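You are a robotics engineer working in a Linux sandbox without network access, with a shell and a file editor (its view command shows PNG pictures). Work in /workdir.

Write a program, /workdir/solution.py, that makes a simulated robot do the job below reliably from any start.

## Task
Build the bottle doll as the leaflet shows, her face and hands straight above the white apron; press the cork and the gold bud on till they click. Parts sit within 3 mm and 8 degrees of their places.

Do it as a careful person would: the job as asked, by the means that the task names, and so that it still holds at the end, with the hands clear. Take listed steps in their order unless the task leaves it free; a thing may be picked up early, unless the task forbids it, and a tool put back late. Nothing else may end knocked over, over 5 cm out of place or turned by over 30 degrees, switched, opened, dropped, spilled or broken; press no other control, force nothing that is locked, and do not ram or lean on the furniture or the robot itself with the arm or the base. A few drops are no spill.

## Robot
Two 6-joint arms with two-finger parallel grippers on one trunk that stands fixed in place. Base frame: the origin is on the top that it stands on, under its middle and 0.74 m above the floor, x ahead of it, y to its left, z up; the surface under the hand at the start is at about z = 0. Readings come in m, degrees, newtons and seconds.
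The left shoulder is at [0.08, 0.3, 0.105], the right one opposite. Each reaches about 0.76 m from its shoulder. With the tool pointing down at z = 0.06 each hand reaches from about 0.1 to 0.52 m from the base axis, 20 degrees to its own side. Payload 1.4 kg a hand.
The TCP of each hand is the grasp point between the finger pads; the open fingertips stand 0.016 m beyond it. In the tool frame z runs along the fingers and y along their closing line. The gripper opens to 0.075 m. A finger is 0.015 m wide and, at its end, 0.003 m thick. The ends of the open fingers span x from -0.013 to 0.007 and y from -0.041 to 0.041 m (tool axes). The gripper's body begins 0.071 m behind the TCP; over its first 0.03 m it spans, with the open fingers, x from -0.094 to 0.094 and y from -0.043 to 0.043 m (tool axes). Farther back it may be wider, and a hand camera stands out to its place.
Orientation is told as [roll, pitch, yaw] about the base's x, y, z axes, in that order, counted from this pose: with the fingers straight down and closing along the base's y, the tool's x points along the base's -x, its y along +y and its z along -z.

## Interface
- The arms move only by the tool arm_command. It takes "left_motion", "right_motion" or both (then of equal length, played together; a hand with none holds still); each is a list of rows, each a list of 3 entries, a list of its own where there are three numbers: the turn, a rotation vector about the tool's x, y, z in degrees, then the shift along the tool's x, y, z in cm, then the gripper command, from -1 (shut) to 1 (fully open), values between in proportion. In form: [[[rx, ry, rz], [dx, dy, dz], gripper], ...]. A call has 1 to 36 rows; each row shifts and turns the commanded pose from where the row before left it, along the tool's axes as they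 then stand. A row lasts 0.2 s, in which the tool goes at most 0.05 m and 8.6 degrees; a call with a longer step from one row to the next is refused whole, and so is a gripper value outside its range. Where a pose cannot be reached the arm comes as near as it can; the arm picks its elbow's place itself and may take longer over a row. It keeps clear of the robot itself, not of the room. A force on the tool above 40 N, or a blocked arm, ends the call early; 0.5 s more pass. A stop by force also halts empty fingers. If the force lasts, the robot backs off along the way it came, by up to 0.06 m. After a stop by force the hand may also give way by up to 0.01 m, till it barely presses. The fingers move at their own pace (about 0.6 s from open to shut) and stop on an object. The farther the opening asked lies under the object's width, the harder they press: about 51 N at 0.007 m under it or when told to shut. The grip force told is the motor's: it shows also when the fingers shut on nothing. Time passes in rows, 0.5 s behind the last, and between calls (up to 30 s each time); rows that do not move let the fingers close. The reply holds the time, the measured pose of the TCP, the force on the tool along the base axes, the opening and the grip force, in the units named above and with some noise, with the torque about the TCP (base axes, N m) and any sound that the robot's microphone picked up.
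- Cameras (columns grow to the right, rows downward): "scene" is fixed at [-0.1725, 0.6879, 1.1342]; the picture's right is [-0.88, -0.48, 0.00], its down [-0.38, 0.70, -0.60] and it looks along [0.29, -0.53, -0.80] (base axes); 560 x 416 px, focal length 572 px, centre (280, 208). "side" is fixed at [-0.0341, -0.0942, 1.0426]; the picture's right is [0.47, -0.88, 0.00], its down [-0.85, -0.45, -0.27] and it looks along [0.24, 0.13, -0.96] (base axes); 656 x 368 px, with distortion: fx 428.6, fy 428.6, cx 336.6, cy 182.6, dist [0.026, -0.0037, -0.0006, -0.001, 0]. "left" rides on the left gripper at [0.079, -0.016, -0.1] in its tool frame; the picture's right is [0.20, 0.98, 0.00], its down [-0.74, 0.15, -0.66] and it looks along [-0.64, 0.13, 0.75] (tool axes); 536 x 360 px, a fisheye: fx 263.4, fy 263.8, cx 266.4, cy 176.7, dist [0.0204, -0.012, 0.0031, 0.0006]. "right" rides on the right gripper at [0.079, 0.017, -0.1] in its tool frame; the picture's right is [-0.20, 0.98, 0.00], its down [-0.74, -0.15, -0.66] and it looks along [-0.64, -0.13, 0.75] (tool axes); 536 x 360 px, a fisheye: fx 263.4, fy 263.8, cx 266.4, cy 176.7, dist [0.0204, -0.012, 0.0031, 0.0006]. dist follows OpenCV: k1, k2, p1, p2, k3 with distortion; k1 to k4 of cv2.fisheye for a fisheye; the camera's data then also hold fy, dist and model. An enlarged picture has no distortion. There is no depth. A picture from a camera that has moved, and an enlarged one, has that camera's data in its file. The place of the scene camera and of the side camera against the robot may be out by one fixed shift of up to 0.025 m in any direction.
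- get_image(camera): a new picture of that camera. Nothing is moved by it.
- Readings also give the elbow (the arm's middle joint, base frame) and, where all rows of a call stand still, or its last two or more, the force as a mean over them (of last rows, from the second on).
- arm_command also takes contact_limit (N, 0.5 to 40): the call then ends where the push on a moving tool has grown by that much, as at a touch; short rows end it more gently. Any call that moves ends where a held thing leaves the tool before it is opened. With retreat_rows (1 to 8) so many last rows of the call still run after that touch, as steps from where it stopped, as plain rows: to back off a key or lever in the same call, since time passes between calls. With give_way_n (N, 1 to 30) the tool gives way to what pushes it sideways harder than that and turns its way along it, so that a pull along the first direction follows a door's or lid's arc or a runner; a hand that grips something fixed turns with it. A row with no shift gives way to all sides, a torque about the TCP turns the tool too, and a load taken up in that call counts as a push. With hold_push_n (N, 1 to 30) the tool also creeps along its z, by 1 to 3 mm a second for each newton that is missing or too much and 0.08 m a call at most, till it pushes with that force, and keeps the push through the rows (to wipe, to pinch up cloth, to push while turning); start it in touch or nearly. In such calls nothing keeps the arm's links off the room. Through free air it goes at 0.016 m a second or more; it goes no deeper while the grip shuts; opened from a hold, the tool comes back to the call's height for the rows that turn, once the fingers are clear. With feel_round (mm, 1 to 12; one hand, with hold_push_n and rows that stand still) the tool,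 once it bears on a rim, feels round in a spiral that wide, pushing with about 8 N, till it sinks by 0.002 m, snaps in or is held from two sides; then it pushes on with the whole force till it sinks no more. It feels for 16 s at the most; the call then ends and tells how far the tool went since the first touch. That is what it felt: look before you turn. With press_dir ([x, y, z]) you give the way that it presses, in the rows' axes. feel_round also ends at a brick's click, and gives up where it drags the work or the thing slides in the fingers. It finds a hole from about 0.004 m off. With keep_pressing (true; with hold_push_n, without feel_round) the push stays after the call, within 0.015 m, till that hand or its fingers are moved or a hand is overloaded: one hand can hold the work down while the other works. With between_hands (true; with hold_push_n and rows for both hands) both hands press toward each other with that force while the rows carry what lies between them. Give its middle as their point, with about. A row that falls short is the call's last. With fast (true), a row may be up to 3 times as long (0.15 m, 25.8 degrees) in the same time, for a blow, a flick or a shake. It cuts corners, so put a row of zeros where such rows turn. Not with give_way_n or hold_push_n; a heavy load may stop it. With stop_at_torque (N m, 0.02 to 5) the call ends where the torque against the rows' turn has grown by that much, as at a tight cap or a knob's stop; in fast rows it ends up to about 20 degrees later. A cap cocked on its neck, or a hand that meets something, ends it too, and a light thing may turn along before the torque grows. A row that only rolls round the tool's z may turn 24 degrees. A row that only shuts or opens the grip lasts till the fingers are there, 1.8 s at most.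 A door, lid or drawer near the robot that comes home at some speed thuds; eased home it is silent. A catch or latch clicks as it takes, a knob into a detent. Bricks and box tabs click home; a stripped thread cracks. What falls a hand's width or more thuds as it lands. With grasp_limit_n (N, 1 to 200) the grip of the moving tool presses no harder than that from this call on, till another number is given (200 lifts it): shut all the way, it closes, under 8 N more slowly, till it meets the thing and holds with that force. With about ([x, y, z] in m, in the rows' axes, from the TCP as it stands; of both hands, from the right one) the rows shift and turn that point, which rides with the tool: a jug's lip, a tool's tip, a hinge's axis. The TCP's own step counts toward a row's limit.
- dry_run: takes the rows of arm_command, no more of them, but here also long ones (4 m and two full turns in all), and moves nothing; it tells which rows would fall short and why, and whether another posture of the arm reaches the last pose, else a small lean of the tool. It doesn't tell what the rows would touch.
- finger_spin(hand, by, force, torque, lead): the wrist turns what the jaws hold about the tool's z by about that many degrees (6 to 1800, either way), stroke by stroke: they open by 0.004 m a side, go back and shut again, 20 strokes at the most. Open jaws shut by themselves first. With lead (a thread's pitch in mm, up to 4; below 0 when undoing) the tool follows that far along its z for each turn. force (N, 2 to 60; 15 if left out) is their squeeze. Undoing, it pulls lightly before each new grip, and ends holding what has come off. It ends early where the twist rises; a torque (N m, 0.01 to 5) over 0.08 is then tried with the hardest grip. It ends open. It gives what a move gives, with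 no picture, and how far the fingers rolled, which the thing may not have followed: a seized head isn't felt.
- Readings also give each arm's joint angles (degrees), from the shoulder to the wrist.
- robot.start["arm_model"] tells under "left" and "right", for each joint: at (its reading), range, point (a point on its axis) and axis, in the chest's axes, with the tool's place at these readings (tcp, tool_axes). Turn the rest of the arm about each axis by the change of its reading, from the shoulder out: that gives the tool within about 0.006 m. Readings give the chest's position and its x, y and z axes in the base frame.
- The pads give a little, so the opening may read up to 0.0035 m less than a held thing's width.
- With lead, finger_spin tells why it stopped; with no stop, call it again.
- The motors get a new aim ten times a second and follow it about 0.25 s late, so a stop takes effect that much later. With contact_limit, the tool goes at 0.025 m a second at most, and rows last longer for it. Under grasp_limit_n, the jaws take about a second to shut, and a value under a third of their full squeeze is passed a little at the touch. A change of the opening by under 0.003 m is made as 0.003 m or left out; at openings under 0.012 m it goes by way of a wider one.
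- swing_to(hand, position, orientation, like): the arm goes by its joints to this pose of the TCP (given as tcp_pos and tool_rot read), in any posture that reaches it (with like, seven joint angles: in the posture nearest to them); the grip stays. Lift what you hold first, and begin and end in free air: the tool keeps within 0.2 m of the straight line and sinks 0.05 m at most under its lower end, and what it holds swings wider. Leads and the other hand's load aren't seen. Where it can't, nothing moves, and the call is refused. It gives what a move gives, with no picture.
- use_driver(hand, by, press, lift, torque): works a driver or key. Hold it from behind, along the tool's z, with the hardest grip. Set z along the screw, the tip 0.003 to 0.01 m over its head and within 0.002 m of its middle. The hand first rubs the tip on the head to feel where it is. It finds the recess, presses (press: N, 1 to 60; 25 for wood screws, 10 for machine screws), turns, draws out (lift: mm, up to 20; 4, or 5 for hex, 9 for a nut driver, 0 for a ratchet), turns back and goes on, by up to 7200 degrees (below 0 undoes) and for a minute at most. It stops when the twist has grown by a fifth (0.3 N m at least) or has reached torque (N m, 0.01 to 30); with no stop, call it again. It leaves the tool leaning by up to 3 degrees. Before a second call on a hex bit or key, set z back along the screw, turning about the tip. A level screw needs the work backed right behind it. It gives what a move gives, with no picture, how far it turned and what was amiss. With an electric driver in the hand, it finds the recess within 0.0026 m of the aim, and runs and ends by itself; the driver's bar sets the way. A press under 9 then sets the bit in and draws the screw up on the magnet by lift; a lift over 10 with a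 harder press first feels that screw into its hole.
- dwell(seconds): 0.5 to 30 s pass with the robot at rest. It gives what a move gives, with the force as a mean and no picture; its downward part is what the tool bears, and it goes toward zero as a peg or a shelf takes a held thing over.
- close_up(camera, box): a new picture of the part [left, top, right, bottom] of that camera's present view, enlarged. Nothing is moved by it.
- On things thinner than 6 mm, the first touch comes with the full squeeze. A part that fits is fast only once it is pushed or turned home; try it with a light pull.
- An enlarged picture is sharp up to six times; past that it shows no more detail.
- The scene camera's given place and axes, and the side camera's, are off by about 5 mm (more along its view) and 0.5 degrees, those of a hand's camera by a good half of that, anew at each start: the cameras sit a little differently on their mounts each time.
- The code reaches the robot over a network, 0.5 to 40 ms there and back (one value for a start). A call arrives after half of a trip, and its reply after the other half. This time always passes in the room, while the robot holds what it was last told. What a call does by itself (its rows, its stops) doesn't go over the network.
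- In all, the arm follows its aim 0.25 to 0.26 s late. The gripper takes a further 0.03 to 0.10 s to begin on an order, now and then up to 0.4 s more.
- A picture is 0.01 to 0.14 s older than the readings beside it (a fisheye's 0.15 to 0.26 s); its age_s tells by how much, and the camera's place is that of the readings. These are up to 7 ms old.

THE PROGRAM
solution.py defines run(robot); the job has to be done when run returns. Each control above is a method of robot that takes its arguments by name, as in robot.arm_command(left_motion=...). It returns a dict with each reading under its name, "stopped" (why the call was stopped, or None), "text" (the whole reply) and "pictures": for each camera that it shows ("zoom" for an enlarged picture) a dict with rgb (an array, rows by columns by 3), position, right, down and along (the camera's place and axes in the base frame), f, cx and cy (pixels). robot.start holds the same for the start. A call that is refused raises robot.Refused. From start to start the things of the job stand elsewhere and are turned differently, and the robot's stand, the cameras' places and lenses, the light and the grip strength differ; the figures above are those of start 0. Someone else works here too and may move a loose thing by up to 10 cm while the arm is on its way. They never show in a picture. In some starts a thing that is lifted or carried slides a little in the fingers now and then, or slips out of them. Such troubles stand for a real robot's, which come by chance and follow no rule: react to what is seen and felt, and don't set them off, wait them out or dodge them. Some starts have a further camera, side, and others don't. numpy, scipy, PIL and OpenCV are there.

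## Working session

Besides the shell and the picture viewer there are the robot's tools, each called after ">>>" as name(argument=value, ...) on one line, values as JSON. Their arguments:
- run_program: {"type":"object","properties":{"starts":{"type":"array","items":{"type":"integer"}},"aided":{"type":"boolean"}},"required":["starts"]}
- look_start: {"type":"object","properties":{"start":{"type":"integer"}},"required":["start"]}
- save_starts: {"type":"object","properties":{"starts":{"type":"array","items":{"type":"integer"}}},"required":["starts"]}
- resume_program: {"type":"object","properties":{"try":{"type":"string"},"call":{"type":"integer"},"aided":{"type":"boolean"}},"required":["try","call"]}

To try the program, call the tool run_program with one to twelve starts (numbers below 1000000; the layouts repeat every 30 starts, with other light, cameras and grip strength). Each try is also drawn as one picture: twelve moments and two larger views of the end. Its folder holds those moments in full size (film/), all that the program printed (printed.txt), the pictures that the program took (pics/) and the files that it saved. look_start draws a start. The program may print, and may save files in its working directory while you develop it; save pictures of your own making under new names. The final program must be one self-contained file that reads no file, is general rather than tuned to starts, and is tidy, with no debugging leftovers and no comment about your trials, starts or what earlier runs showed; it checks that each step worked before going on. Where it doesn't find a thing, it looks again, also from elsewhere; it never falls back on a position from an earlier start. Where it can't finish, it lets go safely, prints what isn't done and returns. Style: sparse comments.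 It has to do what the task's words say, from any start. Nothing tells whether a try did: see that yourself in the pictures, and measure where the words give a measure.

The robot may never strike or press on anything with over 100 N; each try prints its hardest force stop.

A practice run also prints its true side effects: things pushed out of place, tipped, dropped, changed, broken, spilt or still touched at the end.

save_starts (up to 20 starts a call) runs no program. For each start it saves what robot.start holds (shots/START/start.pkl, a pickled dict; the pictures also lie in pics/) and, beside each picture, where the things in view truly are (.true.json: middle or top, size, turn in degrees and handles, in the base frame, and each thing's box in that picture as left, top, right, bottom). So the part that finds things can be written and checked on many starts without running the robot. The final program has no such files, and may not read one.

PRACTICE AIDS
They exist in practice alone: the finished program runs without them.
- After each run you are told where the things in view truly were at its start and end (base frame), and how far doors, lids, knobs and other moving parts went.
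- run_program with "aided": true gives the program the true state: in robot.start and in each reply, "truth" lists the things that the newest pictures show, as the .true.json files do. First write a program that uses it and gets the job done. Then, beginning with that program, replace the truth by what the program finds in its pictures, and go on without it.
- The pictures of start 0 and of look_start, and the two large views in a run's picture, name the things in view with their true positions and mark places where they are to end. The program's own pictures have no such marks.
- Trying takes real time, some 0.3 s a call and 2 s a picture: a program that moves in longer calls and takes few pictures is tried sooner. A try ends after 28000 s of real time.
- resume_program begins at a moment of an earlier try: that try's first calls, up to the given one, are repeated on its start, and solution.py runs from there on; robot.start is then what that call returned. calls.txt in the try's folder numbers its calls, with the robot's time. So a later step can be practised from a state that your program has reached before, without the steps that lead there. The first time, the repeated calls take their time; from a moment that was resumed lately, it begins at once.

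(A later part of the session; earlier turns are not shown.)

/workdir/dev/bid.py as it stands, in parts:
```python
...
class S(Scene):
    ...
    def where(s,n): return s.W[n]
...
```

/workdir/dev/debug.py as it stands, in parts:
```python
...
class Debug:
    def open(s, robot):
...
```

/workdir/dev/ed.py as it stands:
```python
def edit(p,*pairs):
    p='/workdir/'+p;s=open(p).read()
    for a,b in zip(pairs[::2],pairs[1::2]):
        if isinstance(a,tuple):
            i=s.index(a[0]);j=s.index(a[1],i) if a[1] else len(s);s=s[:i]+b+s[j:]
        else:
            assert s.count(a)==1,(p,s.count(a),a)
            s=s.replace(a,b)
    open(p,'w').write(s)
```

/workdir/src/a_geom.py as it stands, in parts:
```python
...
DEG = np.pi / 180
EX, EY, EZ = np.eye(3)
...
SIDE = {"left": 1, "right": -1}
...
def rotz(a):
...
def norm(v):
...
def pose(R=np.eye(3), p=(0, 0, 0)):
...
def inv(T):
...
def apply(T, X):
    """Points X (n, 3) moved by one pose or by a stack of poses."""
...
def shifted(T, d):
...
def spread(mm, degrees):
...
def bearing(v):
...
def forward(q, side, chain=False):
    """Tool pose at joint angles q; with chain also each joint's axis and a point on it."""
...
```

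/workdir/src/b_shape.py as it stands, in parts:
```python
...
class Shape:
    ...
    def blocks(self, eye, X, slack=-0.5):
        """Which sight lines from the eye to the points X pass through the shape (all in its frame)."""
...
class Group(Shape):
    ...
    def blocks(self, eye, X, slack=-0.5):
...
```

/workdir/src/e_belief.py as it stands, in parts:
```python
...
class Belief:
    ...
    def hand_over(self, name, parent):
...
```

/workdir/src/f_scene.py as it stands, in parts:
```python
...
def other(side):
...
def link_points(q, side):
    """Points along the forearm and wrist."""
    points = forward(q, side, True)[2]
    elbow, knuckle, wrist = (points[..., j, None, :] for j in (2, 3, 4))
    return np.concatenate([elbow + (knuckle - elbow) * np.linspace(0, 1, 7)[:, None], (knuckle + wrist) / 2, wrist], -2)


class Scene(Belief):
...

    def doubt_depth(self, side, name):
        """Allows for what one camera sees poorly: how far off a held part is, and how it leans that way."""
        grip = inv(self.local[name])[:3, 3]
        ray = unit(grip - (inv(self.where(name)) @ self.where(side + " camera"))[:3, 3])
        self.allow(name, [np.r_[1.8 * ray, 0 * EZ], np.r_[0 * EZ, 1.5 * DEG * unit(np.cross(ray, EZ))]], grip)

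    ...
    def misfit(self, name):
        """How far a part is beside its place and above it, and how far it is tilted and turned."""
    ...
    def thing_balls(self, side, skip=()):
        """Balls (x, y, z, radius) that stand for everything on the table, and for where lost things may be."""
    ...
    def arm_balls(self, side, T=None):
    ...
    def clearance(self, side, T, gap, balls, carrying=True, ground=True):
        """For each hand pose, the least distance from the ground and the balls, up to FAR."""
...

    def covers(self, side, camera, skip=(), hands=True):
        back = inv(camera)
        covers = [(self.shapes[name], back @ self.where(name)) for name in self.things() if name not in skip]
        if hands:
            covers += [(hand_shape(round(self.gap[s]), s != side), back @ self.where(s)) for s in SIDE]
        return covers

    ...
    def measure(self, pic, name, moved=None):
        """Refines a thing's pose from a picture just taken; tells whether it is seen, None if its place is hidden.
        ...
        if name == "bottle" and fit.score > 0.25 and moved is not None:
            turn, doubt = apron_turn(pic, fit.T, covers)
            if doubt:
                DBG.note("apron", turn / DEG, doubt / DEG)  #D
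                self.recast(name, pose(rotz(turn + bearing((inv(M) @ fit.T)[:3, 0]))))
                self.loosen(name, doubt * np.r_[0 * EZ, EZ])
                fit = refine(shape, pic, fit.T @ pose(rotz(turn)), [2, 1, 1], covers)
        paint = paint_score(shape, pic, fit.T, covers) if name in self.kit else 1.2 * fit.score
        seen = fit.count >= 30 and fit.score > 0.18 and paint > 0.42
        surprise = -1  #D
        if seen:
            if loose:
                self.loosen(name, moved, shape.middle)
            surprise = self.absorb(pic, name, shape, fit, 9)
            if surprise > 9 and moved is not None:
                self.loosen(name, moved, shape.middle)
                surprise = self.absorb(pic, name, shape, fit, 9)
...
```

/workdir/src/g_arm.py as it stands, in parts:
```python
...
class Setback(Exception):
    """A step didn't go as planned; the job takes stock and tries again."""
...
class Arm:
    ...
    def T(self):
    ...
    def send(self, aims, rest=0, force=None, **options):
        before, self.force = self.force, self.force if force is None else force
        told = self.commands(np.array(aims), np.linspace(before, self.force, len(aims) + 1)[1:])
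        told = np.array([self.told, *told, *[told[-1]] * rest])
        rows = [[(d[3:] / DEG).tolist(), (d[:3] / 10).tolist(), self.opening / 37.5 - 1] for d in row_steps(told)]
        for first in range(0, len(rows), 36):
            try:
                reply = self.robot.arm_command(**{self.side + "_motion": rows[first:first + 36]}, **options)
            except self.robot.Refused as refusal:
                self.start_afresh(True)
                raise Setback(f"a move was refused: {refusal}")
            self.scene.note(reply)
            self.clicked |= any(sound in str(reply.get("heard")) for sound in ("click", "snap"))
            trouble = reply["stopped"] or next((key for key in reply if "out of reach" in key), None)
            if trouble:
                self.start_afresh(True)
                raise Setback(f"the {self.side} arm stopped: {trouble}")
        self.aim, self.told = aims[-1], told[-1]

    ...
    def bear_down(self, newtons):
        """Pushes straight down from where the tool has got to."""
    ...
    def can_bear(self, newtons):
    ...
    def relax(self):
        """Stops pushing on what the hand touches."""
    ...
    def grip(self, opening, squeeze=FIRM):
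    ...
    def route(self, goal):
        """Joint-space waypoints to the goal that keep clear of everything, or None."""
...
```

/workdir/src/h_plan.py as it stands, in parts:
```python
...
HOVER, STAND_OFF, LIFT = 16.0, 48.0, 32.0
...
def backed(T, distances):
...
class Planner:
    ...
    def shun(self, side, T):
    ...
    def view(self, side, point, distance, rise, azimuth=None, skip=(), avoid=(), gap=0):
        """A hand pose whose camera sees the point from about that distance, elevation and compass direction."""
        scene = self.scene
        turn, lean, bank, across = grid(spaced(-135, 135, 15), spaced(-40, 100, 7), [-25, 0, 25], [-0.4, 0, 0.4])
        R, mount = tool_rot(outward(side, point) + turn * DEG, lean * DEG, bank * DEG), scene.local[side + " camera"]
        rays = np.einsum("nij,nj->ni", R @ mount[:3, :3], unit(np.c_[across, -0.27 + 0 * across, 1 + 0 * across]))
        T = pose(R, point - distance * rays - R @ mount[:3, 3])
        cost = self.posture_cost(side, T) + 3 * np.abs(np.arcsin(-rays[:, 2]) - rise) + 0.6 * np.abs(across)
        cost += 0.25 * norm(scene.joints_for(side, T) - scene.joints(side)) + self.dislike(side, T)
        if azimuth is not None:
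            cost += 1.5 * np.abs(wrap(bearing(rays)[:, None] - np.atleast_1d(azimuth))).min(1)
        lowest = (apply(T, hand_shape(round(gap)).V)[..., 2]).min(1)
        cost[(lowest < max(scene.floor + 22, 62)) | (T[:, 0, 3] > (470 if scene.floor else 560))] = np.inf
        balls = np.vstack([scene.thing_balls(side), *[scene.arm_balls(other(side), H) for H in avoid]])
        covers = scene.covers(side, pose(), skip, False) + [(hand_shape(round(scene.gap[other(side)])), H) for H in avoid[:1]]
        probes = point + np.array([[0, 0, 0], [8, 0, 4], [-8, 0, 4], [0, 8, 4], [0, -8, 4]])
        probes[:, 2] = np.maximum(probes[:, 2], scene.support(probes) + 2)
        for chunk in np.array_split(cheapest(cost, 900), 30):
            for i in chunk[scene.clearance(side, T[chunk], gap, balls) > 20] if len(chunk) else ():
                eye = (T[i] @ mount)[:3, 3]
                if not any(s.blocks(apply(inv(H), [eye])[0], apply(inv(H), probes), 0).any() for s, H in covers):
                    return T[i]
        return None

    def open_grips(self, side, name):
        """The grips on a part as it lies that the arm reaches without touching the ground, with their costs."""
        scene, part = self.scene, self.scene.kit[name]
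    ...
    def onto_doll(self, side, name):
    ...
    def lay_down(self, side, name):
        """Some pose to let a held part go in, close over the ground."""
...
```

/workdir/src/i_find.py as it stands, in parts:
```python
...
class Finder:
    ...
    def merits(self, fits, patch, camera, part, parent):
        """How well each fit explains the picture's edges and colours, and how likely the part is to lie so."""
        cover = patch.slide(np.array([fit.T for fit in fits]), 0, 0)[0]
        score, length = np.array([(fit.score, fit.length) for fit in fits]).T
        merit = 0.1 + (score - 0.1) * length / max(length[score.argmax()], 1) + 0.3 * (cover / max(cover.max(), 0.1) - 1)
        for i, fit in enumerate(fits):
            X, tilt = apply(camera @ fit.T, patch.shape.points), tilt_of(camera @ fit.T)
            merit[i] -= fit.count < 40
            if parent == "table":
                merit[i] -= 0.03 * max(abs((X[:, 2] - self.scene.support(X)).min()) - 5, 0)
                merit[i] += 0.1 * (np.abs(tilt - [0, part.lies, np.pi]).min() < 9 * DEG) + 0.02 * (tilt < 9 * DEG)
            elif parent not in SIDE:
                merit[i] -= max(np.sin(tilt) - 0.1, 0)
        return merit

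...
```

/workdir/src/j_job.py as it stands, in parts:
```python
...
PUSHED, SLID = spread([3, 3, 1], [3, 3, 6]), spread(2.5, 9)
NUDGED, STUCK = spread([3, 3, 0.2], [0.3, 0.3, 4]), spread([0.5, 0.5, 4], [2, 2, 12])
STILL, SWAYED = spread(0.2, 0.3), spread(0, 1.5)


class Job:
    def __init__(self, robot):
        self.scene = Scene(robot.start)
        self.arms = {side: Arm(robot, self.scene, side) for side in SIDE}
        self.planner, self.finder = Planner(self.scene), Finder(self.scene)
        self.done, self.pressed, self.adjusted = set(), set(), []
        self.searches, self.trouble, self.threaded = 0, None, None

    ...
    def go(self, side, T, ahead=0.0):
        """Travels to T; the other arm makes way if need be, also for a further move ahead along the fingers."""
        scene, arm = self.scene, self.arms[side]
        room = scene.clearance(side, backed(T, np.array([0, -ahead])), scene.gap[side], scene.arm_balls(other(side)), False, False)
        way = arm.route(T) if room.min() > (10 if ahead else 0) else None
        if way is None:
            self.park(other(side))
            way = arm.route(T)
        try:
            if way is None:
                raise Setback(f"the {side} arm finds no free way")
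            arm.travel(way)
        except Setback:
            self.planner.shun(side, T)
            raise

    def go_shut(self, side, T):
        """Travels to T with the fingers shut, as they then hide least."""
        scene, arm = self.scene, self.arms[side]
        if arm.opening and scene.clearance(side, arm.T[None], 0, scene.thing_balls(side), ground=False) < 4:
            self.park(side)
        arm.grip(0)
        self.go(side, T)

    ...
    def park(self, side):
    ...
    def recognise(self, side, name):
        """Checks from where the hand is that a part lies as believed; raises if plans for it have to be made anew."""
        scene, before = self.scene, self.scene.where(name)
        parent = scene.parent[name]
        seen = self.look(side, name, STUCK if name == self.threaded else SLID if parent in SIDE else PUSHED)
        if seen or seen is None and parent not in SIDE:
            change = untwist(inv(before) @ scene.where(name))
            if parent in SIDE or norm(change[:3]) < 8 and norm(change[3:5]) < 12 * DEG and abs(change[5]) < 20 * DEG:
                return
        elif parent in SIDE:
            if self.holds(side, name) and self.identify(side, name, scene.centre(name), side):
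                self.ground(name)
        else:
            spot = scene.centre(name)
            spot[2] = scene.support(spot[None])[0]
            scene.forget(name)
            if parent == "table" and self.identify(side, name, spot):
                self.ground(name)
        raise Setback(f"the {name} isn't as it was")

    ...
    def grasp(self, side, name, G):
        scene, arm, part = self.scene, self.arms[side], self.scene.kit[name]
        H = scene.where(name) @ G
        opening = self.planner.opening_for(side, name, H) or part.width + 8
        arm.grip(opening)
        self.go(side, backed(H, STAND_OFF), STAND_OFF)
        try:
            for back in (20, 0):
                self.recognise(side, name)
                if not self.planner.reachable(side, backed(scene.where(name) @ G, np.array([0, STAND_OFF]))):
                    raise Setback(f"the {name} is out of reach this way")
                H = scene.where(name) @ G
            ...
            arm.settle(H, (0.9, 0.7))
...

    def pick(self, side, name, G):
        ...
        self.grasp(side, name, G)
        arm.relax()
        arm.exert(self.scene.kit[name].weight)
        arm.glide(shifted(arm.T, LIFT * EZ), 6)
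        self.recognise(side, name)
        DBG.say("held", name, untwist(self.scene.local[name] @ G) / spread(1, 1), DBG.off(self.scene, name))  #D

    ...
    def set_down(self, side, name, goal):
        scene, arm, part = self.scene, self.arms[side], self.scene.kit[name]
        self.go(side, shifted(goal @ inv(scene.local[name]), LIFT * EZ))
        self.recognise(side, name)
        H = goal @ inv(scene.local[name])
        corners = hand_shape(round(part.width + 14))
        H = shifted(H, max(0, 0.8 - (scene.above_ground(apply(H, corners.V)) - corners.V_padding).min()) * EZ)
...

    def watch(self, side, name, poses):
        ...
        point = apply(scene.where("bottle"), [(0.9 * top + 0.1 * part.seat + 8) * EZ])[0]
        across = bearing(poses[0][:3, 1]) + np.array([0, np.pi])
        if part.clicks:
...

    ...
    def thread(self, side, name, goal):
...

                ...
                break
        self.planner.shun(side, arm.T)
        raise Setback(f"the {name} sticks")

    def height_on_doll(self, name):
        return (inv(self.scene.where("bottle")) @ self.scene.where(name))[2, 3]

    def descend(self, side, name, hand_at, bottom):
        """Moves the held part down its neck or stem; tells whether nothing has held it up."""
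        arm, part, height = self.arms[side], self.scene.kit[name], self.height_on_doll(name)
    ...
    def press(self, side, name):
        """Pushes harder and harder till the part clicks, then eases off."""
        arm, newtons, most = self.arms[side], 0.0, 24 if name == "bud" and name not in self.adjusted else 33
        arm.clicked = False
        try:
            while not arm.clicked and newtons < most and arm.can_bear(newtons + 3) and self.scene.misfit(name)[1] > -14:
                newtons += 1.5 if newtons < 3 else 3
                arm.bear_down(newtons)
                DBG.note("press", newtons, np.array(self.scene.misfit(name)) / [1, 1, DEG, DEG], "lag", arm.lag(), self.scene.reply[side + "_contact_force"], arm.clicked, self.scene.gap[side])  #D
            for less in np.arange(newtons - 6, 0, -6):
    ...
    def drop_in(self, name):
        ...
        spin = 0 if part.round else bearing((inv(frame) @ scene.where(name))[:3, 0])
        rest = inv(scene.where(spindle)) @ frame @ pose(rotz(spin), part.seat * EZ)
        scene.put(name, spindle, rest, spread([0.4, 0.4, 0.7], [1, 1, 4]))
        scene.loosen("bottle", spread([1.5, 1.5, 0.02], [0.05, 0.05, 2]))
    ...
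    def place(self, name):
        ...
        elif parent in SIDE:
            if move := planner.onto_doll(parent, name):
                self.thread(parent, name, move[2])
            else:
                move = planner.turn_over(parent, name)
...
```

```bash
cd /workdir && python3 - <<'E'
import glob,re
for d in sorted(glob.glob('runs/01[456]_start*')):
    seq=[];name=None
    for l in open(d+'/fine.txt'):
        m=re.search(r'\] press ([\d.]+) \[\s*([-\d.]+)\s+([-\d.]+)',l)
        if m: seq.append((float(m[1]),float(m[3])))
        m=re.search(r'\] seated (cork|bud) \[\s*([-\d.]+)\s+([-\d.]+)',l)
        if m:
            print(d[5:],m[1],' '.join(f'{h+0.36*n:.1f}' for n,h in seq),'->',m[3]); seq=[]
E
```

```text
014_start60 cork 9.7 9.9 9.2 6.4 6.4 6.5 6.5 5.9 5.4 2.7 2.7 3.4 -> 3.
014_start61 cork 10.3 10.2 10.0 7.5 7.3 7.0 4.0 -> -1.
014_start61 bud 2.5 2.5 3.2 3.1 2.4 -> -0.3
014_start62 cork 10.2 9.9 9.3 7.4 6.6 7.0 7.2 5.7 2.4 1.6 2.0 2.2 -> 1.3
014_start62 cork 1.8 2.5 3.1 3.4 2.3 -> -1.2
014_start62 bud 3.6 3.6 3.6 3.4 3.0 -> 0.1
014_start62 bud 2.4 2.8 2.9 2.9 2.7 2.7 2.3 -0.8 -1.8 -1.5 -1.1 -0.8 -> 0.9
014_start63 cork 10.4 10.2 10.1 7.6 7.3 7.1 3.6 -> -1.2
014_start63 bud 4.7 3.5 3.5 2.6 -> 0.8
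014_start63 bud 4.0 4.2 4.3 4.3 3.9 4.0 2.0 -1.0 -1.1 -0.9 -0.8 -0.2 -> 2.6
014_start68 cork 10.0 9.8 9.5 6.6 6.2 6.0 2.9 -> -1.6
014_start68 bud 3.4 2.9 3.2 3.0 2.2 -> -0.3
014_start68 bud 1.8 2.0 2.3 2.5 2.4 2.3 -0.2 -2.6 -2.4 -2.1 -1.9 -1.4 -> 0.6
014_start70 cork 10.0 9.9 9.1 6.6 6.0 5.7 2.3 -> -1.7
014_start70 cork -5.5 -4.7 -4.0 -3.5 -2.9 -2.7 -2.0 -2.8 -5.6 -> -6.3
014_start70 bud 3.5 3.4 4.0 3.4 -> 1.1
014_start71 cork 10.0 10.2 9.7 6.7 6.5 6.3 2.9 -> -1.5
014_start71 bud 3.9 3.5 3.5 2.8 -> 0.7
014_start71 bud 1.7 1.8 2.1 2.6 2.6 2.8 2.4 -0.3 -1.6 -1.1 -0.8 -0.5 -> 0.8
014_start73 cork 10.2 10.3 9.4 6.5 6.5 6.0 3.0 -> -1.4
014_start73 bud 3.2 3.6 3.7 3.4 3.6 -> 0.2
014_start75 cork 11.0 10.8 10.1 7.7 7.5 7.5 4.2 -> -0.8
014_start75 bud 3.4 3.5 3.6 3.6 3.1 -> 0.1
014_start75 bud 3.8 4.7 -> 3.6
014_start75 bud 2.2 2.3 3.0 3.8 4.5 4.4 4.8 4.1 0.7 1.0 1.7 2.3 -> 1.
014_start75 bud 2.9 3.3 3.9 4.5 5.0 5.6 5.9 4.7 2.1 2.1 2.7 3.5 -> 2.
014_start75 bud 3.0 3.2 3.9 4.6 5.2 5.4 6.0 5.5 2.7 2.2 3.1 3.8 -> 2.1
014_start76 cork 12.0 9.9 9.3 6.7 6.0 5.7 2.4 -> -1.6
014_start78 cork 10.6 10.3 9.4 7.0 6.6 6.3 3.0 -> -1.3
014_start78 bud 3.2 3.1 3.6 3.0 -> 0.6
014_start78 bud 3.9 4.4 5.0 5.3 5.7 6.0 6.5 5.1 -> 3.
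014_start84 cork 10.5 10.5 10.2 7.4 7.1 7.1 3.9 -> -1.2
014_start84 bud 3.8 3.9 4.0 3.9 3.3 -> 0.5
015_start106 cork 10.6 10.4 9.8 6.8 6.2 6.1 2.9 -> -0.9
015_start106 bud 2.1 1.9 2.1 1.6 -> -0.4
015_start64 cork 10.9 10.9 10.1 7.6 7.4 7.2 4.1 -> -1.
015_start64 bud 3.8 2.1 2.1 2.1 1.5 -> -1.3
015_start65 cork 10.3 10.3 9.7 7.3 6.7 6.9 3.4 -> -1.1
015_start65 bud 1.9 1.7 1.8 1.8 1.0 -> -1.7
015_start66 cork 10.6 10.5 9.8 7.6 7.4 7.0 4.1 -> -0.7
015_start66 bud 1.7 1.6 1.6 1.8 1.2 -> -1.6
015_start66 bud  -> 0.8
015_start67 cork 10.8 10.2 9.8 7.3 7.0 7.1 -0.4 -0.0 0.7 1.3 1.6 2.4 2.7 2.5 -1.0 -0.9 -0.2 0.4 -> -1.2
015_start69 cork 10.6 10.1 9.7 7.1 6.7 6.6 2.8 -> -1.3
015_start69 bud 2.8 1.9 2.4 2.5 2.1 -> -1.
015_start72 cork 10.5 10.6 10.4 7.8 7.5 7.0 4.2 -> -0.9
015_start72 bud 2.0 1.8 2.1 2.5 1.7 -> -1.6
015_start77 cork 10.8 10.7 8.0 7.4 7.1 7.0 3.8 -> -0.7
015_start77 bud 1.6 1.4 1.7 1.7 0.9 -> -1.6
015_start79 cork 9.9 9.8 7.1 6.6 6.9 6.3 3.7 -> -1.
015_start79 bud 1.8 1.9 2.4 2.6 2.1 -> -1.3
015_start80 cork 11.1 10.9 11.0 8.6 8.5 8.8 5.7 -> -0.3
015_start80 bud 1.5 1.4 1.6 0.7 -> -1.1
015_start87 cork 10.6 10.1 9.6 7.2 6.6 6.3 3.1 -> -1.2
015_start87 bud 1.3 1.4 1.9 0.9 -> -1.1
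015_start88 cork 10.8 10.8 10.5 7.6 7.7 7.4 4.0 -> -0.9
015_start88 bud 2.3 1.5 1.4 1.6 0.9 -> -1.7
016_start102 cork 10.4 10.5 10.0 7.7 7.4 7.1 4.0 -> -0.9
016_start102 bud 2.0 1.8 2.3 2.6 2.1 -> -1.1
016_start104 cork 13.0 13.3 13.8 14.1 14.3 14.8 15.1 14.5 11.2 11.1 11.6 12.4 -> 11.2
016_start107 cork 10.6 10.4 9.6 7.5 7.1 7.0 4.1 -> -0.8
016_start107 bud 6.2 2.3 1.8 2.2 1.4 -> -1.
016_start110 cork 11.0 11.1 10.7 8.4 8.0 8.8 5.8 -> -0.2
016_start110 bud 1.7 1.6 1.6 0.6 -> -1.3
016_start111 cork 10.6 10.7 10.5 8.1 7.7 7.4 4.2 -> -0.7
016_start111 bud 1.6 1.5 1.9 1.9 1.1 -> -1.8
016_start112 cork 10.4 9.8 7.0 6.4 6.9 6.9 7.0 5.6 2.9 3.0 3.4 4.1 -> 3.
016_start112 cork 3.2 3.3 4.3 3.9 2.1 -> -1.3
016_start112 bud 1.7 1.5 1.6 0.5 -> -1.1
016_start113 cork 10.6 10.2 7.5 6.8 6.8 6.5 3.5 -> -0.9
016_start113 bud 6.7 2.0 2.0 1.8 1.4 -> -1.5
016_start115 cork 10.4 10.2 7.3 7.1 6.7 6.7 3.5 -> -1.
016_start115 bud 1.8 2.0 2.4 2.7 2.3 -> -0.8
016_start116 cork 10.6 10.6 10.0 7.1 6.4 6.0 2.8 -> -1.3
016_start116 bud 2.1 1.7 2.0 1.4 -> -0.9
016_start119 cork 10.4 10.4 9.9 7.5 7.5 7.3 3.9 -> -1.1
016_start119 bud 1.6 1.4 1.9 2.1 1.6 -> -1.5
016_start95 cork 10.6 10.6 10.1 7.3 7.2 7.2 3.3 -> -1.3
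016_start95 bud 4.2 2.0 1.9 1.2 -> -0.5
016_start95 bud  -> -0.2
016_start97 cork 10.7 10.2 9.9 7.5 7.0 6.5 3.3 -> -1.2
016_start97 bud 3.2 2.0 2.2 2.7 1.8 -> -1.3
```

```bash
cd /workdir && python3 - <<'E'
import glob,re,collections,numpy as np
S=collections.defaultdict(list)
for d in sorted(glob.glob('runs/01[56]_start*')):
    for l in open(d+'/fine.txt'):
        m=re.search(r'see p(\d+) ([lr]) ([a-z ]+) sc ([\d.]+) n (\d+) pt ([\d.]+) su ([-\d.]+).*off\[\s*([-\d.]+)\s+([-\d.]+)\s+([-\d.]+)\s*\] tilt ([\d.]+)/(\d+)',l)
        if m and 'UNSEEN' not in l:
            bad=abs(float(m[11])-float(m[12]))>25
            S[m[3],bad].append((float(m[4]),d[5:],m[1]))
for k,v in sorted(S.items()):
    a=np.array([x[0] for x in v])
    print(k,len(a),np.percentile(a,[0,1,5,25,50,90]).round(2), sorted(v)[:3] if not k[1] else sorted(v)[-8:])
E
grep -n "def forward" -A32 src/a_geom.py
```

```text
('bodice', False) 386 [0.41 0.43 0.44 0.49 0.51 0.56] [(0.41, '015_start69', '60'), (0.41, '016_start102', '51'), (0.42, '016_start102', '164')]
('bottle', False) 1089 [0.32 0.35 0.39 0.45 0.48 0.56] [(0.32, '016_start102', '63'), (0.33, '015_start66', '24'), (0.33, '015_start66', '63')]
('bud', False) 273 [0.23 0.27 0.3  0.39 0.54 0.65] [(0.23, '016_start95', '194'), (0.26, '015_start64', '210'), (0.26, '016_start97', '158')]
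('bud', True) 14 [0.18 0.18 0.19 0.21 0.22 0.43] [(0.22, '016_start97', '141'), (0.22, '016_start97', '142'), (0.23, '016_start97', '145'), (0.24, '015_start66', '149'), (0.25, '016_start97', '147'), (0.34, '015_start87', '194'), (0.47, '016_start97', '22'), (0.5, '015_start66', '22')]
('cork', False) 1325 [0.19 0.35 0.41 0.47 0.53 0.72] [(0.19, '016_start95', '180'), (0.28, '015_start64', '108'), (0.3, '016_start102', '95')]
('head', False) 419 [0.32 0.34 0.37 0.44 0.5  0.6 ] [(0.32, '016_start97', '83'), (0.33, '016_start115', '95'), (0.33, '016_start95', '115')]
('large pot', False) 350 [0.2  0.25 0.31 0.41 0.48 0.56] [(0.2, '015_start87', '123'), (0.23, '015_start87', '119'), (0.24, '015_start87', '121')]
('left board', False) 384 [0.37 0.41 0.49 0.6  0.65 0.74] [(0.37, '015_start64', '31'), (0.4, '015_start87', '12'), (0.4, '015_start87', '12')]
('necklace', False) 362 [0.33 0.34 0.37 0.45 0.51 0.65] [(0.33, '016_start102', '58'), (0.34, '015_start64', '76'), (0.34, '015_start66', '58')]
('pad', False) 314 [0.38 0.44 0.49 0.54 0.57 0.63] [(0.38, '015_start79', '106'), (0.41, '015_start69', '108'), (0.41, '016_start115', '119')]
('pad', True) 30 [0.42 0.43 0.46 0.49 0.54 0.6 ] [(0.58, '015_start87', '109'), (0.58, '015_start87', '120'), (0.58, '015_start87', '97'), (0.59, '015_start87', '96'), (0.6, '015_start87', '122'), (0.63, '015_start87', '103'), (0.66, '015_start87', '101'), (0.69, '015_start87', '119')]
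('right board', False) 374 [0.35 0.4  0.45 0.54 0.62 0.74] [(0.35, '015_start67', '12'), (0.36, '015_start64', '130'), (0.38, '015_start88', '12')]
('sash', False) 361 [0.3  0.37 0.42 0.48 0.52 0.62] [(0.3, '016_start102', '40'), (0.36, '015_start87', '31'), (0.36, '015_start88', '39')]
('sash', True) 5 [0.37 0.37 0.37 0.38 0.39 0.44] [(0.37, '015_start65', '42'), (0.38, '015_start72', '40'), (0.39, '015_start65', '15'), (0.44, '015_start65', '41'), (0.44, '015_start72', '39')]
('small pot', False) 346 [0.26 0.28 0.37 0.48 0.52 0.58] [(0.26, '015_start77', '139'), (0.27, '015_start77', '133'), (0.27, '015_start77', '135')]
124:def forward(q, side, chain=False):
125-    """Tool pose at joint angles q; with chain also each joint's axis and a point on it."""
126-    q = np.asarray(q, float)
127-    a, b, c, d, e, f = np.moveaxis(q, -1, 0)
128-    out = np.stack([np.cos(a), np.sin(a), 0 * a], -1)
129-    across = np.cross(EZ, out)
130-
131-    def link(angle):
132-        return np.sin(angle)[..., None] * out + np.cos(angle)[..., None] * EZ
133-
134-    foot = foot_of(side) + 0 * out
135-    shoulder = foot + 20 * out
136-    elbow = shoulder + UPPER_ARM * link(b)
137-    knuckle = elbow + FOREARM * link(b + c - FOREARM_BEND)
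138-    wrist = knuckle + WRIST * link(b + c + d)
139-    z = np.cos(e)[..., None] * link(b + c + d) + np.sin(e)[..., None] * across
140-    x0 = link(b + c + d + np.pi / 2)
141-    x = np.cos(f)[..., None] * x0 + np.sin(f)[..., None] * np.cross(z, x0)
142-    R = np.stack([x, np.cross(z, x), z], -1)
143-    T = pose(R, wrist + R @ WRIST_TO_TCP)
144-    if not chain:
145-        return T
146-    axes = np.stack([EZ + 0 * out, across, across, across, -x0, z], -2)
147-    return T, axes, np.stack([foot, shoulder, elbow, knuckle, wrist, wrist], -2)
148-
149-
150-def inverse(T, side):
151-    """Joint angles for tool poses."""
152-    x, z = T[..., :3, 0], T[..., :3, 2]
153-    w = T[..., :3, 3] - T[..., :3, :3] @ WRIST_TO_TCP - foot_of(side)
154-    a = bearing(w)
155-    out = np.stack([np.cos(a), np.sin(a), 0 * a], -1)
156-    pitch = np.arctan2(np.sum(z * out, -1), z[..., 2]) % (2 * np.pi)
```

```bash
cd /workdir && grep -h "identify bud" runs/01[56]_start*/fine.txt | cut -c1-170 | head -50; python3 - <<'E'
import json,glob,numpy as np
out=[]
for s in range(30):
    f=glob.glob(f'shots/{s}/pics/*scene.true.json') or glob.glob(f'shots/{s}/*scene*.true.json')
    t=json.load(open(f[0]))
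    if s==0: print(type(t), (t if isinstance(t,list) else list(t.items()))[:2])
    break
E
```

```text
[52 124s c56] identify bud [(0.72, 0.61, 1), (0.71, 0.61, 1), (0.71, 0.61, 1), (0.71, 0.61, 1), (0.71, 0.61, 1), (0.71, 0.61, 1)]
[53 132s c56] identify bud [(0.7, 0.59, 1), (0.7, 0.59, 1), (0.69, 0.59, 1), (0.69, 0.59, 1), (0.69, 0.59, 1), (0.68, 0.59, 1)]
[55 136s c62] identify bud [(0.81, 0.67, 1), (0.81, 0.67, 1), (0.8, 0.67, 1), (0.8, 0.67, 1), (0.79, 0.67, 1), (0.79, 0.67, 1)]
[52 122s c54] identify bud [(0.55, 0.5, 88), (0.52, 0.4, 92), (0.52, 0.44, 1), (0.51, 0.4, 92), (0.49, 0.39, 92), (0.48, 0.4, 92)]
[541 805s c176] identify bud [(0.24, 0.37, 92), (0.24, 0.37, 92), (0.23, 0.37, 92), (0.23, 0.18, 74), (0.22, 0.26, 124), (0.2, 0.25, 67)]
[673 981s c220] identify bud [(0.35, 0.38, 1), (0.35, 0.38, 1), (0.34, 0.38, 1), (0.34, 0.38, 1), (0.34, 0.38, 1), (0.34, 0.38, 1)]
[52 125s c55] identify bud [(-0.35, 0.02, 44), (-0.37, 0.03, 161), (-0.38, 0.04, 161), (-0.38, 0.03, 162), (-0.4, 0.03, 50), (-0.4, 0.03, 147)]
[54 130s c58] identify bud [(0.22, 0.22, 146), (0.21, 0.22, 149), (0.19, 0.2, 146), (0.19, 0.19, 146), (0.19, 0.19, 147), (0.16, 0.12, 89)]
[53 128s c57] identify bud [(0.59, 0.47, 3), (0.59, 0.46, 4), (0.58, 0.46, 4), (0.58, 0.45, 4), (0.58, 0.45, 4), (0.58, 0.46, 4)]
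[57 142s c64] identify bud [(0.75, 0.67, 1), (0.75, 0.66, 1), (0.74, 0.67, 1), (0.74, 0.67, 1), (0.74, 0.67, 1), (0.73, 0.66, 1)]
[53 130s c58] identify bud [(0.73, 0.61, 1), (0.73, 0.61, 1), (0.72, 0.61, 1), (0.72, 0.61, 1), (0.72, 0.61, 1), (0.72, 0.61, 1)]
[53 129s c60] identify bud [(0.74, 0.65, 1), (0.74, 0.65, 1), (0.73, 0.65, 1), (0.73, 0.65, 1), (0.73, 0.65, 1), (0.72, 0.64, 1)]
[52 126s c59] identify bud [(0.74, 0.63, 1), (0.73, 0.63, 0), (0.73, 0.63, 0), (0.71, 0.62, 1), (0.71, 0.62, 1), (0.61, 0.6, 0)]
[579 810s c180] identify bud [(0.37, 0.41, 1), (0.37, 0.41, 1), (0.37, 0.41, 1), (0.37, 0.4, 1), (0.37, 0.4, 1), (0.37, 0.4, 1)]
[52 122s c56] identify bud [(0.74, 0.61, 1), (0.74, 0.61, 1), (0.73, 0.61, 1), (0.73, 0.61, 1), (0.73, 0.61, 1), (0.72, 0.61, 1)]
[583 848s c172] identify bud [(0.57, 0.47, 25), (0.53, 0.49, 25), (0.48, 0.53, 1), (0.47, 0.53, 0), (0.47, 0.53, 0), (0.47, 0.53, 1)]
[612 890s c193] identify bud [(0.56, 0.46, 24), (0.55, 0.45, 24), (0.49, 0.48, 25), (0.47, 0.53, 0), (0.45, 0.52, 0), (0.45, 0.52, 0)]
[638 949s c209] identify bud [(-0.56, 0.14, 60), (-0.56, 0.14, 60), (-0.56, 0.15, 61), (-0.58, 0.14, 60), (-0.59, 0.13, 60), (-0.61, 0.1, 62)]
[640 955s c212] identify bud [(0.04, 0.07, 5), (0.04, 0.07, 5), (0.03, 0.16, 150), (0.02, 0.09, 96), (0.01, 0.15, 59), (-0.02, 0.11, 117)]
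[642 960s c215] identify bud [(0.2, 0.1, 90), (0.19, 0.09, 4), (0.18, 0.1, 90), (0.17, 0.1, 91), (0.17, 0.23, 104), (0.14, 0.26, 45)]
[646 966s c220] identify bud [(0.32, 0.34, 27), (0.32, 0.33, 27), (0.32, 0.33, 27), (0.32, 0.33, 27), (0.32, 0.33, 27), (0.29, 0.35, 1)]
[56 143s c64] identify bud [(0.68, 0.58, 1), (0.67, 0.58, 1), (0.67, 0.58, 1), (0.66, 0.58, 1), (0.66, 0.58, 1), (0.66, 0.58, 1)]
[53 137s c66] identify bud [(0.65, 0.55, 2), (0.65, 0.55, 2), (0.64, 0.55, 2), (0.64, 0.55, 2), (0.64, 0.55, 2), (0.64, 0.55, 2)]
[53 135s c65] identify bud [(0.73, 0.62, 0), (0.73, 0.62, 0), (0.73, 0.62, 0), (0.73, 0.61, 0), (0.73, 0.62, 0), (0.72, 0.61, 0)]
[53 136s c64] identify bud [(0.78, 0.68, 1), (0.77, 0.67, 1), (0.77, 0.67, 1), (0.77, 0.67, 1), (0.77, 0.67, 1), (0.77, 0.67, 1)]
[52 134s c66] identify bud [(0.53, 0.52, 0), (0.53, 0.52, 0), (0.52, 0.51, 1), (0.52, 0.52, 0), (0.52, 0.52, 0), (0.52, 0.51, 0)]
[56 141s c66] identify bud [(0.63, 0.52, 3), (0.63, 0.44, 86), (0.63, 0.52, 3), (0.63, 0.42, 86), (0.62, 0.51, 3), (0.61, 0.41, 86)]
[52 130s c64] identify bud [(0.72, 0.6, 1), (0.72, 0.6, 1), (0.71, 0.59, 1), (0.71, 0.59, 1), (0.71, 0.58, 1), (0.71, 0.6, 1)]
[52 130s c63] identify bud [(0.73, 0.62, 1), (0.73, 0.62, 1), (0.72, 0.61, 1), (0.72, 0.61, 1), (0.72, 0.62, 1), (0.72, 0.62, 1)]
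[52 132s c64] identify bud [(0.73, 0.61, 0), (0.73, 0.61, 0), (0.72, 0.61, 0), (0.72, 0.61, 0), (0.72, 0.61, 0), (0.72, 0.6, 0)]
[52 128s c63] identify bud [(0.73, 0.61, 1), (0.73, 0.61, 1), (0.72, 0.6, 1), (0.72, 0.6, 1), (0.71, 0.6, 1), (0.71, 0.6, 1)]
[52 134s c65] identify bud [(0.75, 0.63, 1), (0.75, 0.63, 1), (0.74, 0.62, 1), (0.74, 0.63, 1), (0.73, 0.62, 1), (0.73, 0.62, 1)]
[52 129s c62] identify bud [(0.7, 0.57, 1), (0.69, 0.57, 1), (0.69, 0.57, 1), (0.69, 0.56, 1), (0.69, 0.57, 1), (0.68, 0.57, 1)]
[53 134s c65] identify bud [(0.58, 0.47, 85), (0.58, 0.47, 85), (0.56, 0.47, 84), (0.55, 0.45, 86), (0.54, 0.45, 85), (0.54, 0.45, 85)]
[519 766s c179] identify bud [(0.3, 0.25, 143), (0.19, 0.16, 66), (0.19, 0.16, 128), (0.18, 0.14, 109), (0.17, 0.14, 111), (0.15, 0.27, 84)]
[524 779s c182] identify bud [(0.28, 0.17, 149), (0.28, 0.17, 149), (0.28, 0.17, 149), (0.26, 0.17, 149), (0.25, 0.16, 148), (0.22, 0.26, 27)]
[528 784s c185] identify bud [(0.28, 0.18, 158), (0.26, 0.18, 158), (0.25, 0.2, 147), (0.25, 0.17, 166), (0.24, 0.18, 152), (0.24, 0.17, 166)]
[532 788s c187] identify bud [(0.3, 0.17, 167), (0.29, 0.17, 167), (0.29, 0.17, 167), (0.28, 0.17, 167), (0.27, 0.18, 150), (0.25, 0.15, 170)]
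[536 793s c190] identify bud [(0.28, 0.2, 145), (0.27, 0.19, 145), (0.27, 0.19, 145), (0.26, 0.18, 145), (0.25, 0.19, 151), (0.24, 0.18, 151)]
[549 809s c193] identify bud [(0.32, 0.26, 2), (0.32, 0.26, 2), (0.32, 0.26, 2), (0.32, 0.26, 2), (0.31, 0.27, 9), (0.3, 0.27, 8)]
<class 'dict'> [('time_s', 0.0), ('things', [{'name': 'dress bottle', 'centre': [0.411, -0.005, 0.065], 'size': [0.056, 0.056, 0.13], 'yaw': -15.0, 'tilt': 0, 'foot_top_z': [0.0, 0.13], 'box': [196, 171, 221, 216]}, {'name': 'yarn sash', 'centre': [0.28, 0.348, 0.023], 'size': [0.042, 0.042, 0.01], 'yaw': 83.0, 'tilt': 0, 'foot_top_z': [0.018, 0.029], 'box': [157, 332, 177, 352]}, {'name': 'bodice', 'centre': [0.286, 0.26, 0.032], 'size': [0.076, 0.048, 0.029], 'yaw': -72.0, 'tilt': 0, 'foot_top_z': [0.018, 0.047], 'box': [177, 293, 201, 323]}, {'name': 'pearl necklace', 'centre': [0.375, 0.337, 0.023], 'size': [0.044, 0.044, 0.009], 'yaw': 83.0, 'tilt': 0, 'foot_top_z': [0.018, 0.027], 'box': [125, 309, 145, 328]}, {'name': 'doll head', 'centre': [0.195, -0.159, 0.036], 'size': [0.039, 0.051, 0.036], 'yaw': 27.0, 'tilt': 0, 'foot_top_z': [0.018, 0.054], 'box': [306, 180, 322, 199]}, {'name': 'yarn pad', 'centre': [0.365, -0.385, 0.004], 'size': [0.029, 0.028, 0.008], 'yaw': 71.0, 'tilt': 180, 'foot_top_z': [0.0, 0.008], 'box': [292, 117, 301, 126]}, {'name': 'large water pot', 'centre': [0.415, -0.133, 0.014], 'size': [0.042, 0.04, 0.028], 'yaw': -117.0, 'tilt': 0, 'foot_top_z': [0.0, 0.028], 'box': [227, 163, 243, 178]}, {'name': 'small water pot', 'centre': [0.165, -0.306, 0.029], 'size': [0.032, 0.03, 0.022], 'yaw': 40.0, 'tilt': 0, 'foot_top_z': [0.018, 0.04], 'box': [343, 152, 356, 164]}, {'name': 'long-stemmed cork', 'centre': [0.399, 0.242, 0.066], 'size': [0.025, 0.025, 0.122], 'yaw': 83.0, 'tilt':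 1, 'foot_top_z': [0.005, 0.128], 'box': [145, 256, 158, 286]}, {'name': 'gold bud', 'centre': [0.267, -0.249, 0.029], 'size': [0.017, 0.016, 0.022], 'yaw': 86.0, 'tilt': 0, 'foot_top_z': [0.018, 0.04], 'box': [302, 155, 308, 163]}, {'name': 'bodice board', 'centre': [0.339, 0.296, 0.009], 'size': [0.2, 0.24, 0.018], 'yaw': -97.0, 'tilt': 0, 'foot_top_z': [0.0, 0.018], 'box': [89, 262, 219, 380]}, {'name': 'bead board', 'centre': [0.272, -0.249, 0.014], 'size': [0.2, 0.24, 0.028], 'yaw': -94.0, 'tilt': 0, 'foot_top_z': [0.0, 0.028], 'box': [246, 122, 360, 207]}, {'name': 'doll leaflet', 'centre': [0.591, -0.031, 0.133], 'size': [0.42, 0.193, 0.265], 'yaw': -89.0, 'tilt': 0, 'foot_top_z': [0.0, 0.265], 'box': [56, 42, 230, 204]}, {'name': 'yellow t-shirt', 'centre': [0.533, 0.619, 0.032], 'corners': [[0.432, 0.67, 0.004], [0.581, 0.501, 0.008], [0.632, 0.575, 0.002], [0.462, 0.719, 0.003]], 'top_z': 0.111, 'own_corners': [[0.454, 0.615, 0.001], [0.526, 0.623, 0.001], [0.582, 0.521, 0.001], [0.478, 0.696, 0.001]], 'lies_open': 0.21, 'neck': [0.617, 0.596, 0.005], 'box': [0, 339, 28, 416]}])]
```

```bash
cd /workdir && python3 - <<'E'
import json,glob,numpy as np
for s in range(30):
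    f=glob.glob(f'shots/{s}/pics/*scene.true.json') or glob.glob(f'shots/{s}/*scene*.true.json')
    t={x['name']:x for x in json.load(open(f[0]))['things']}
    b,d=t.get('bead board'),t.get('gold bud')
    if not(b and d): print(s,'?'); continue
    o=(np.array(d['centre'])-b['centre'])*1000
    a=np.radians(b['yaw']+90); R=np.array([[np.cos(a),np.sin(a)],[-np.sin(a),np.cos(a)]])
    print(s,(R@o[:2]).round(),d['tilt'],end=' | ')
E
```

```text
0 [-5. -0.] 0 | 1 [-5.  1.] 0 | 2 [-5. -0.] 0 | 3 [-4.  0.] 0 | 4 [-5. -0.] 0 | 5 [-4. -0.] 0 | 6 [-5. -0.] 0 | 7 [-5. -0.] 0 | 8 [-5.  0.] 0 | 9 [-5. -0.] 0 | 10 [-4.  0.] 0 | 11 [-5.  0.] 0 | 12 [-4.  0.] 0 | 13 [-5.  0.] 0 | 14 [-5. -1.] 0 | 15 [-5.  0.] 0 | 16 [-5. -0.] 0 | 17 [-5.  0.] 0 | 18 [-4.  0.] 0 | 19 [-5. -0.] 0 | 20 [-5. -1.] 0 | 21 [-4. -1.] 0 | 22 [-4.  0.] 0 | 23 [-5. -0.] 0 | 24 [-4.  0.] 0 | 25 [-5. -0.] 0 | 26 [-5. -0.] 0 | 27 [-4. -0.] 0 | 28 [-4.  0.] 0 | 29 [-5. -0.] 0 | 
```

```bash
cd /workdir && grep -h "reply:" runs/01[3456]_start*/fine.txt | sed 's/^\[[^]]*\]//' | sed 's/[0-9.]\+/N/g' | cut -c1-220 | sort | uniq -c | sort -rn | head -20; cat dev/fk.sh; sed -n 303,322p src/j_job.py
```

```text
     69    reply: None [('heard', 'snap')]
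     16    reply: None [('right hand out of reach, approached as far as the arm can', "row N (row N: the arm would meet the robot's body; short by N m and N degrees)")]
      6    reply: stopped in row N (right hand): the arm was blocked; the commanded pose is now the measured one [('stopped in row N (right hand)', 'the arm was blocked; the commanded pose is now the measured one')]
      4    reply: None [('right hand out of reach, approached as far as the arm can', 'row N (row N: joint N at its end (N is at the shoulder); short by N m and N degrees)')]
      3    reply: None [('left hand out of reach, approached as far as the arm can', 'row N (row N: joint N at its end (N is at the shoulder); short by N m and N degrees)')]
      2    reply: stopped in row N (left hand): the arm was blocked; the commanded pose is now the measured one [('stopped in row N (left hand)', 'the arm was blocked; the commanded pose is now the measured one')]
      2    reply: None [('the right forearm leant on something, up to N N', '')]
      1    reply: stopped in row N (right hand): the held thing left the tool; the commanded pose is now the measured one [('heard', 'thud'), ('stopped in row N (right hand)', 'the held thing left the tool; the commanded pose is
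      1    reply: stopped in row N (left hand): the held thing left the tool; the commanded pose is now the measured one [('stopped in row N (left hand)', 'the held thing left the tool; the commanded pose is now the measured one
      1    reply: None [('left hand out of reach, approached as far as the arm can', 'row N (row N: the arm would meet the other arm; short by N m and N degrees)')]
      1    reply: None [('heard', 'pop, thud')]
      1    reply: None [('heard', 'pop')]
#!/bin/bash
cd /workdir; export OMP_NUM_THREADS=1 OPENBLAS_NUM_THREADS=1
timeout 570 python3 dev/fake.py - $1 > /tmp/f0.txt 2>&1 &
timeout 570 python3 dev/fake.py - $2 > /tmp/f1.txt 2>&1; wait; cat /tmp/f0.txt /tmp/f1.txt | cut -c1-300 | uniq -f2 | head -70
            raise Setback("the doll isn't where it was")

    def line_up(self, side, name):
        """Measures the held part against the neck or stem under it."""
        scene, part = self.scene, self.scene.kit[name]
        spindle, frame = scene.spindle(name)
        top = min(part.entry, NECK_TOP if spindle == "bottle" else STEM_TOP)
        points = np.vstack([apply(scene.where(name), part.shape.points[:60]), apply(frame, [top * EZ, (top - 55) * EZ])])
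        points = points[points[:, 2] < top + 85]
        sure = []
        for viewer in [side] + self.watchers(side):
            pic = self.arms[viewer].picture(points, 16)
            if viewer != side:
                scene.doubt_depth(side, name)
            held = scene.measure(pic, name, SLID if viewer == side else None)
            below = [scene.measure(pic, thing) for thing in dict.fromkeys([spindle, *scene.on_doll()[-1:]])]
            sure.append((held, any(below)))
        if not sure[0][0]:
            self.recognise(side, name)
        if not np.any(sure, 0)[1]:
```

```bash
cd /workdir && cat > /tmp/e18.py <<'E'
exec(open('/workdir/dev/ed.py').read())
edit('src/h_plan.py',
'''                eye = (T[i] @ mount)[:3, 3]
                if not any(s.blocks(apply(inv(H), [eye])[0], apply(inv(H), probes), 0).any() for s, H in covers):
                    return T[i]
        return None
''',
'''                eye = (T[i] @ mount)[:3, 3]
                if any(s.blocks(apply(inv(H), [eye])[0], apply(inv(H), probes), 0).any() for s, H in covers):
                    continue
                if not len(avoid) or scene.room_beside(other(side), np.array(avoid), T[i]) > 5:
                    return T[i]
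        return None
''')
edit('src/f_scene.py',
'''    """Points along the forearm and wrist."""
    points = forward(q, side, True)[2]
    elbow, knuckle, wrist = (points[..., j, None, :] for j in (2, 3, 4))
    return np.concatenate([elbow + (knuckle - elbow) * np.linspace(0, 1, 7)[:, None], (knuckle + wrist) / 2, wrist], -2)
''',
'''    """Points along the forearm, the wrist and the motor on it."""
    _, axes, points = forward(q, side, True)
    elbow, knuckle, wrist = (points[..., j, None, :] for j in (2, 3, 4))
    forearm = elbow + (knuckle - elbow) * np.linspace(0, 1, 7)[:, None]
    return np.concatenate([forearm, (knuckle + wrist) / 2, wrist, wrist + 70 * axes[..., 4, None, :]], -2)
''',
'''    def doubt_depth(self, side, name):''', '''    def doubt_depth(self, side, name, depth):''',
'''[np.r_[1.8 * ray, 0 * EZ]''', '''[np.r_[depth * ray, 0 * EZ]''',
'''    def covers(self, side, camera''',
'''    def room_beside(self, side, poses, other_pose=None):
        """How far a hand at these poses keeps off the other arm."""
        return self.clearance(side, poses, self.gap[side], self.arm_balls(other(side), other_pose), False, False).min()

    def covers(self, side, camera''',
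'''        seen = fit.count >= 30 and fit.score > 0.18 and paint > 0.42''',
'''        seen = fit.count >= 30 and fit.score > (0.255 if name == "bud" else 0.18) and paint > 0.42''')
edit('src/g_arm.py',
'''if "out of reach" in key), None)''', '''if "out of reach" in key or "leant" in key), None)''')
edit('src/i_find.py',
'''+ 0.02 * (tilt < 9 * DEG)''', '''+ (0.02 + 0.08 * part.clicks) * (tilt < 9 * DEG)''')
edit('src/j_job.py',
'''STILL, SWAYED = spread(0.2, 0.3), spread(0, 1.5)
''', '''STILL, SWAYED = spread(0.2, 0.3), spread(0, 1.5)
FLEX = 0.36  # mm that a pressing hand reads too low for each newton
''',
'''        self.searches, self.trouble, self.threaded = 0, None, None''',
'''        self.searches, self.puzzled, self.trouble, self.threaded = 0, 0, None, None''',
'''        room = scene.clearance(side, backed(T, np.array([0, -ahead])), scene.gap[side], scene.arm_balls(other(side)), False, False)
        way = arm.route(T) if room.min() > (10 if ahead else 0) else None
''',
'''        way = arm.route(T) if scene.room_beside(side, backed(T, np.array([0, -ahead]))) > (10 if ahead else 0) else None
''',
'''        if arm.opening and scene.clearance(side, arm.T[None], 0, scene.thing_balls(side), ground=False) < 4:
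            self.park(side)
        arm.grip(0)
''',
'''        if arm.opening and scene.clearance(side, arm.T[None], 0, scene.thing_balls(side), ground=False) < 15:
            if scene.clearance(side, T[None], scene.gap[side], scene.thing_balls(side)) > 12:
                self.go(side, T)
                return arm.grip(0)
            self.park(side)
        arm.grip(0)
''',
'''            if parent in SIDE or norm(change[:3]) < 8 and norm(change[3:5]) < 12 * DEG and abs(change[5]) < 20 * DEG:
                return
        elif parent in SIDE:
''',
'''            if parent in SIDE or norm(change[:3]) < 8 and norm(change[3:5]) < 12 * DEG and abs(change[5]) < 20 * DEG:
                self.puzzled = 0
                return
        elif parent in SIDE:
            self.puzzled += 1
''',
'''        self.go(side, shifted(goal @ inv(scene.local[name]), LIFT * EZ))
        self.recognise(side, name)
''',
'''        self.go(side, shifted(goal @ inv(scene.local[name]), LIFT * EZ))
        if self.puzzled < 3:
            self.recognise(side, name)
''',
'''        across = bearing(poses[0][:3, 1]) + np.array([0, np.pi])''',
'''        across = bearing(np.outer([1, -1], poses[0][:3, 1]) - 0.6 * poses[0][:3, 2])''',
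'''            if viewer != side:
                scene.doubt_depth(side, name)
            held = scene.measure(pic, name, SLID if viewer == side else None)
''',
'''            if viewer == side:
                held = scene.measure(pic, name, SLID)
            else:
                held = any(scene.doubt_depth(side, name, depth) or scene.measure(pic, name) for depth in (1.8, 5))
''',
'''        arm, newtons, most = self.arms[side], 0.0, 24 if name == "bud" and name not in self.adjusted else 33
        arm.clicked = False
        try:
            while not arm.clicked and newtons < most and arm.can_bear(newtons + 3) and self.scene.misfit(name)[1] > -14:
                newtons += 1.5 if newtons < 3 else 3
                arm.bear_down(newtons)
''',
'''        scene, arm, part = self.scene, self.arms[side], self.scene.kit[name]
        newtons, most = 0.0, 24 if name == "bud" and name not in self.adjusted else 33
        arm.clicked = on_rim = False
        try:
            while not (arm.clicked or on_rim) and newtons < most and arm.can_bear(newtons + 3) and scene.misfit(name)[1] > -14:
                newtons += 1.5 if newtons < 3 else 3
                arm.bear_down(newtons)
                on_rim = newtons >= 9 and not arm.clicked and self.height_on_doll(name) + FLEX * newtons > part.entry - 2
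''',
'''            else:
                self.planner.shun(side, arm.T)

    def straighten''',
'''            else:
                self.planner.shun(side, arm.T)
        if on_rim:
            self.threaded = None
            arm.relax()
            raise Setback(f"the {name} doesn't go in")

    def straighten''',
'''        rest = inv(scene.where(spindle)) @ frame @ pose(rotz(spin), part.seat * EZ)
''',
'''        height = np.clip(self.height_on_doll(name), part.seat, part.entry - 3) if part.clicks else part.seat
        rest = inv(scene.where(spindle)) @ frame @ pose(rotz(spin), height * EZ)
''',
'''            if move := planner.onto_doll(parent, name):
                self.thread(parent, name, move[2])
''',
'''            if self.puzzled >= 3:
                self.set_down(parent, name, planner.lay_down(parent, name))
            elif move := planner.onto_doll(parent, name):
                self.thread(parent, name, move[2])
''',
'''        arm.relax()
        if parent == "table":
            scene.hand_over(name, parent)
''',
'''        arm.relax()
        self.puzzled = 0
        if parent == "table":
            scene.hand_over(name, parent)
''')
E
python3 /tmp/e18.py && python3 dev/build.py dev && dev/fk.sh 14,25,26 5,7,20
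```

```text
2717 lines
14 34s 571s 363 [300.2  10.2] t0, sd, sash 1.06, bodic 1.29, neckl 1.44, cork 1.83, lean30 dq7, head 0.84, pad 1.45, large 0.73, small 1.02, bud 2.92, lean53 dq10
25 42s 607s 386 [310.3   0.3] t0, sd, sash 1.05, bodic 1.17, neckl 1.43, cork 1.84, lean30 dq7, head None, t82, sd, head 0.73, pad 1.47, large 0.87, small 1.08, bud 2.97, lean53 dq10
26 38s 567s 359 [329. -18.] sash 1.06, bodic 1.16, neckl 1.43, cork 1.87, lean30 dq7, head 1.31, pad 1.07, large 1.24, small 1.04, bud 3.19, lean38 dq11
5 42s 610s 386 [310.    0.1] t0, sd, sash 1.11, bodic 1.17, neckl 1.44, cork 1.84, lean30 dq7, head None, t34, sd, head 1.19, pad 1.76, large 0.76, small 1.11, bud 3.08, lean38 dq12
7 36s 561s 359 [310.3   0.3] t0, sd, sash 1.05, bodic 1.22, neckl 1.43, cork 1.84, lean30 dq7, head 1.27, pad 1.03, large 1.89, small 1.03, bud 3.11, lean38 dq12
20 40s 602s 376 [300.3  49.7] t0, sd, sash 1.05, bodic 1.26, neckl 1.43, cork 1.8, lean22 dq5, head 0.93, pad 1.39, large 0.68, small 1.02, bud 3.02, lean46 dq12
```

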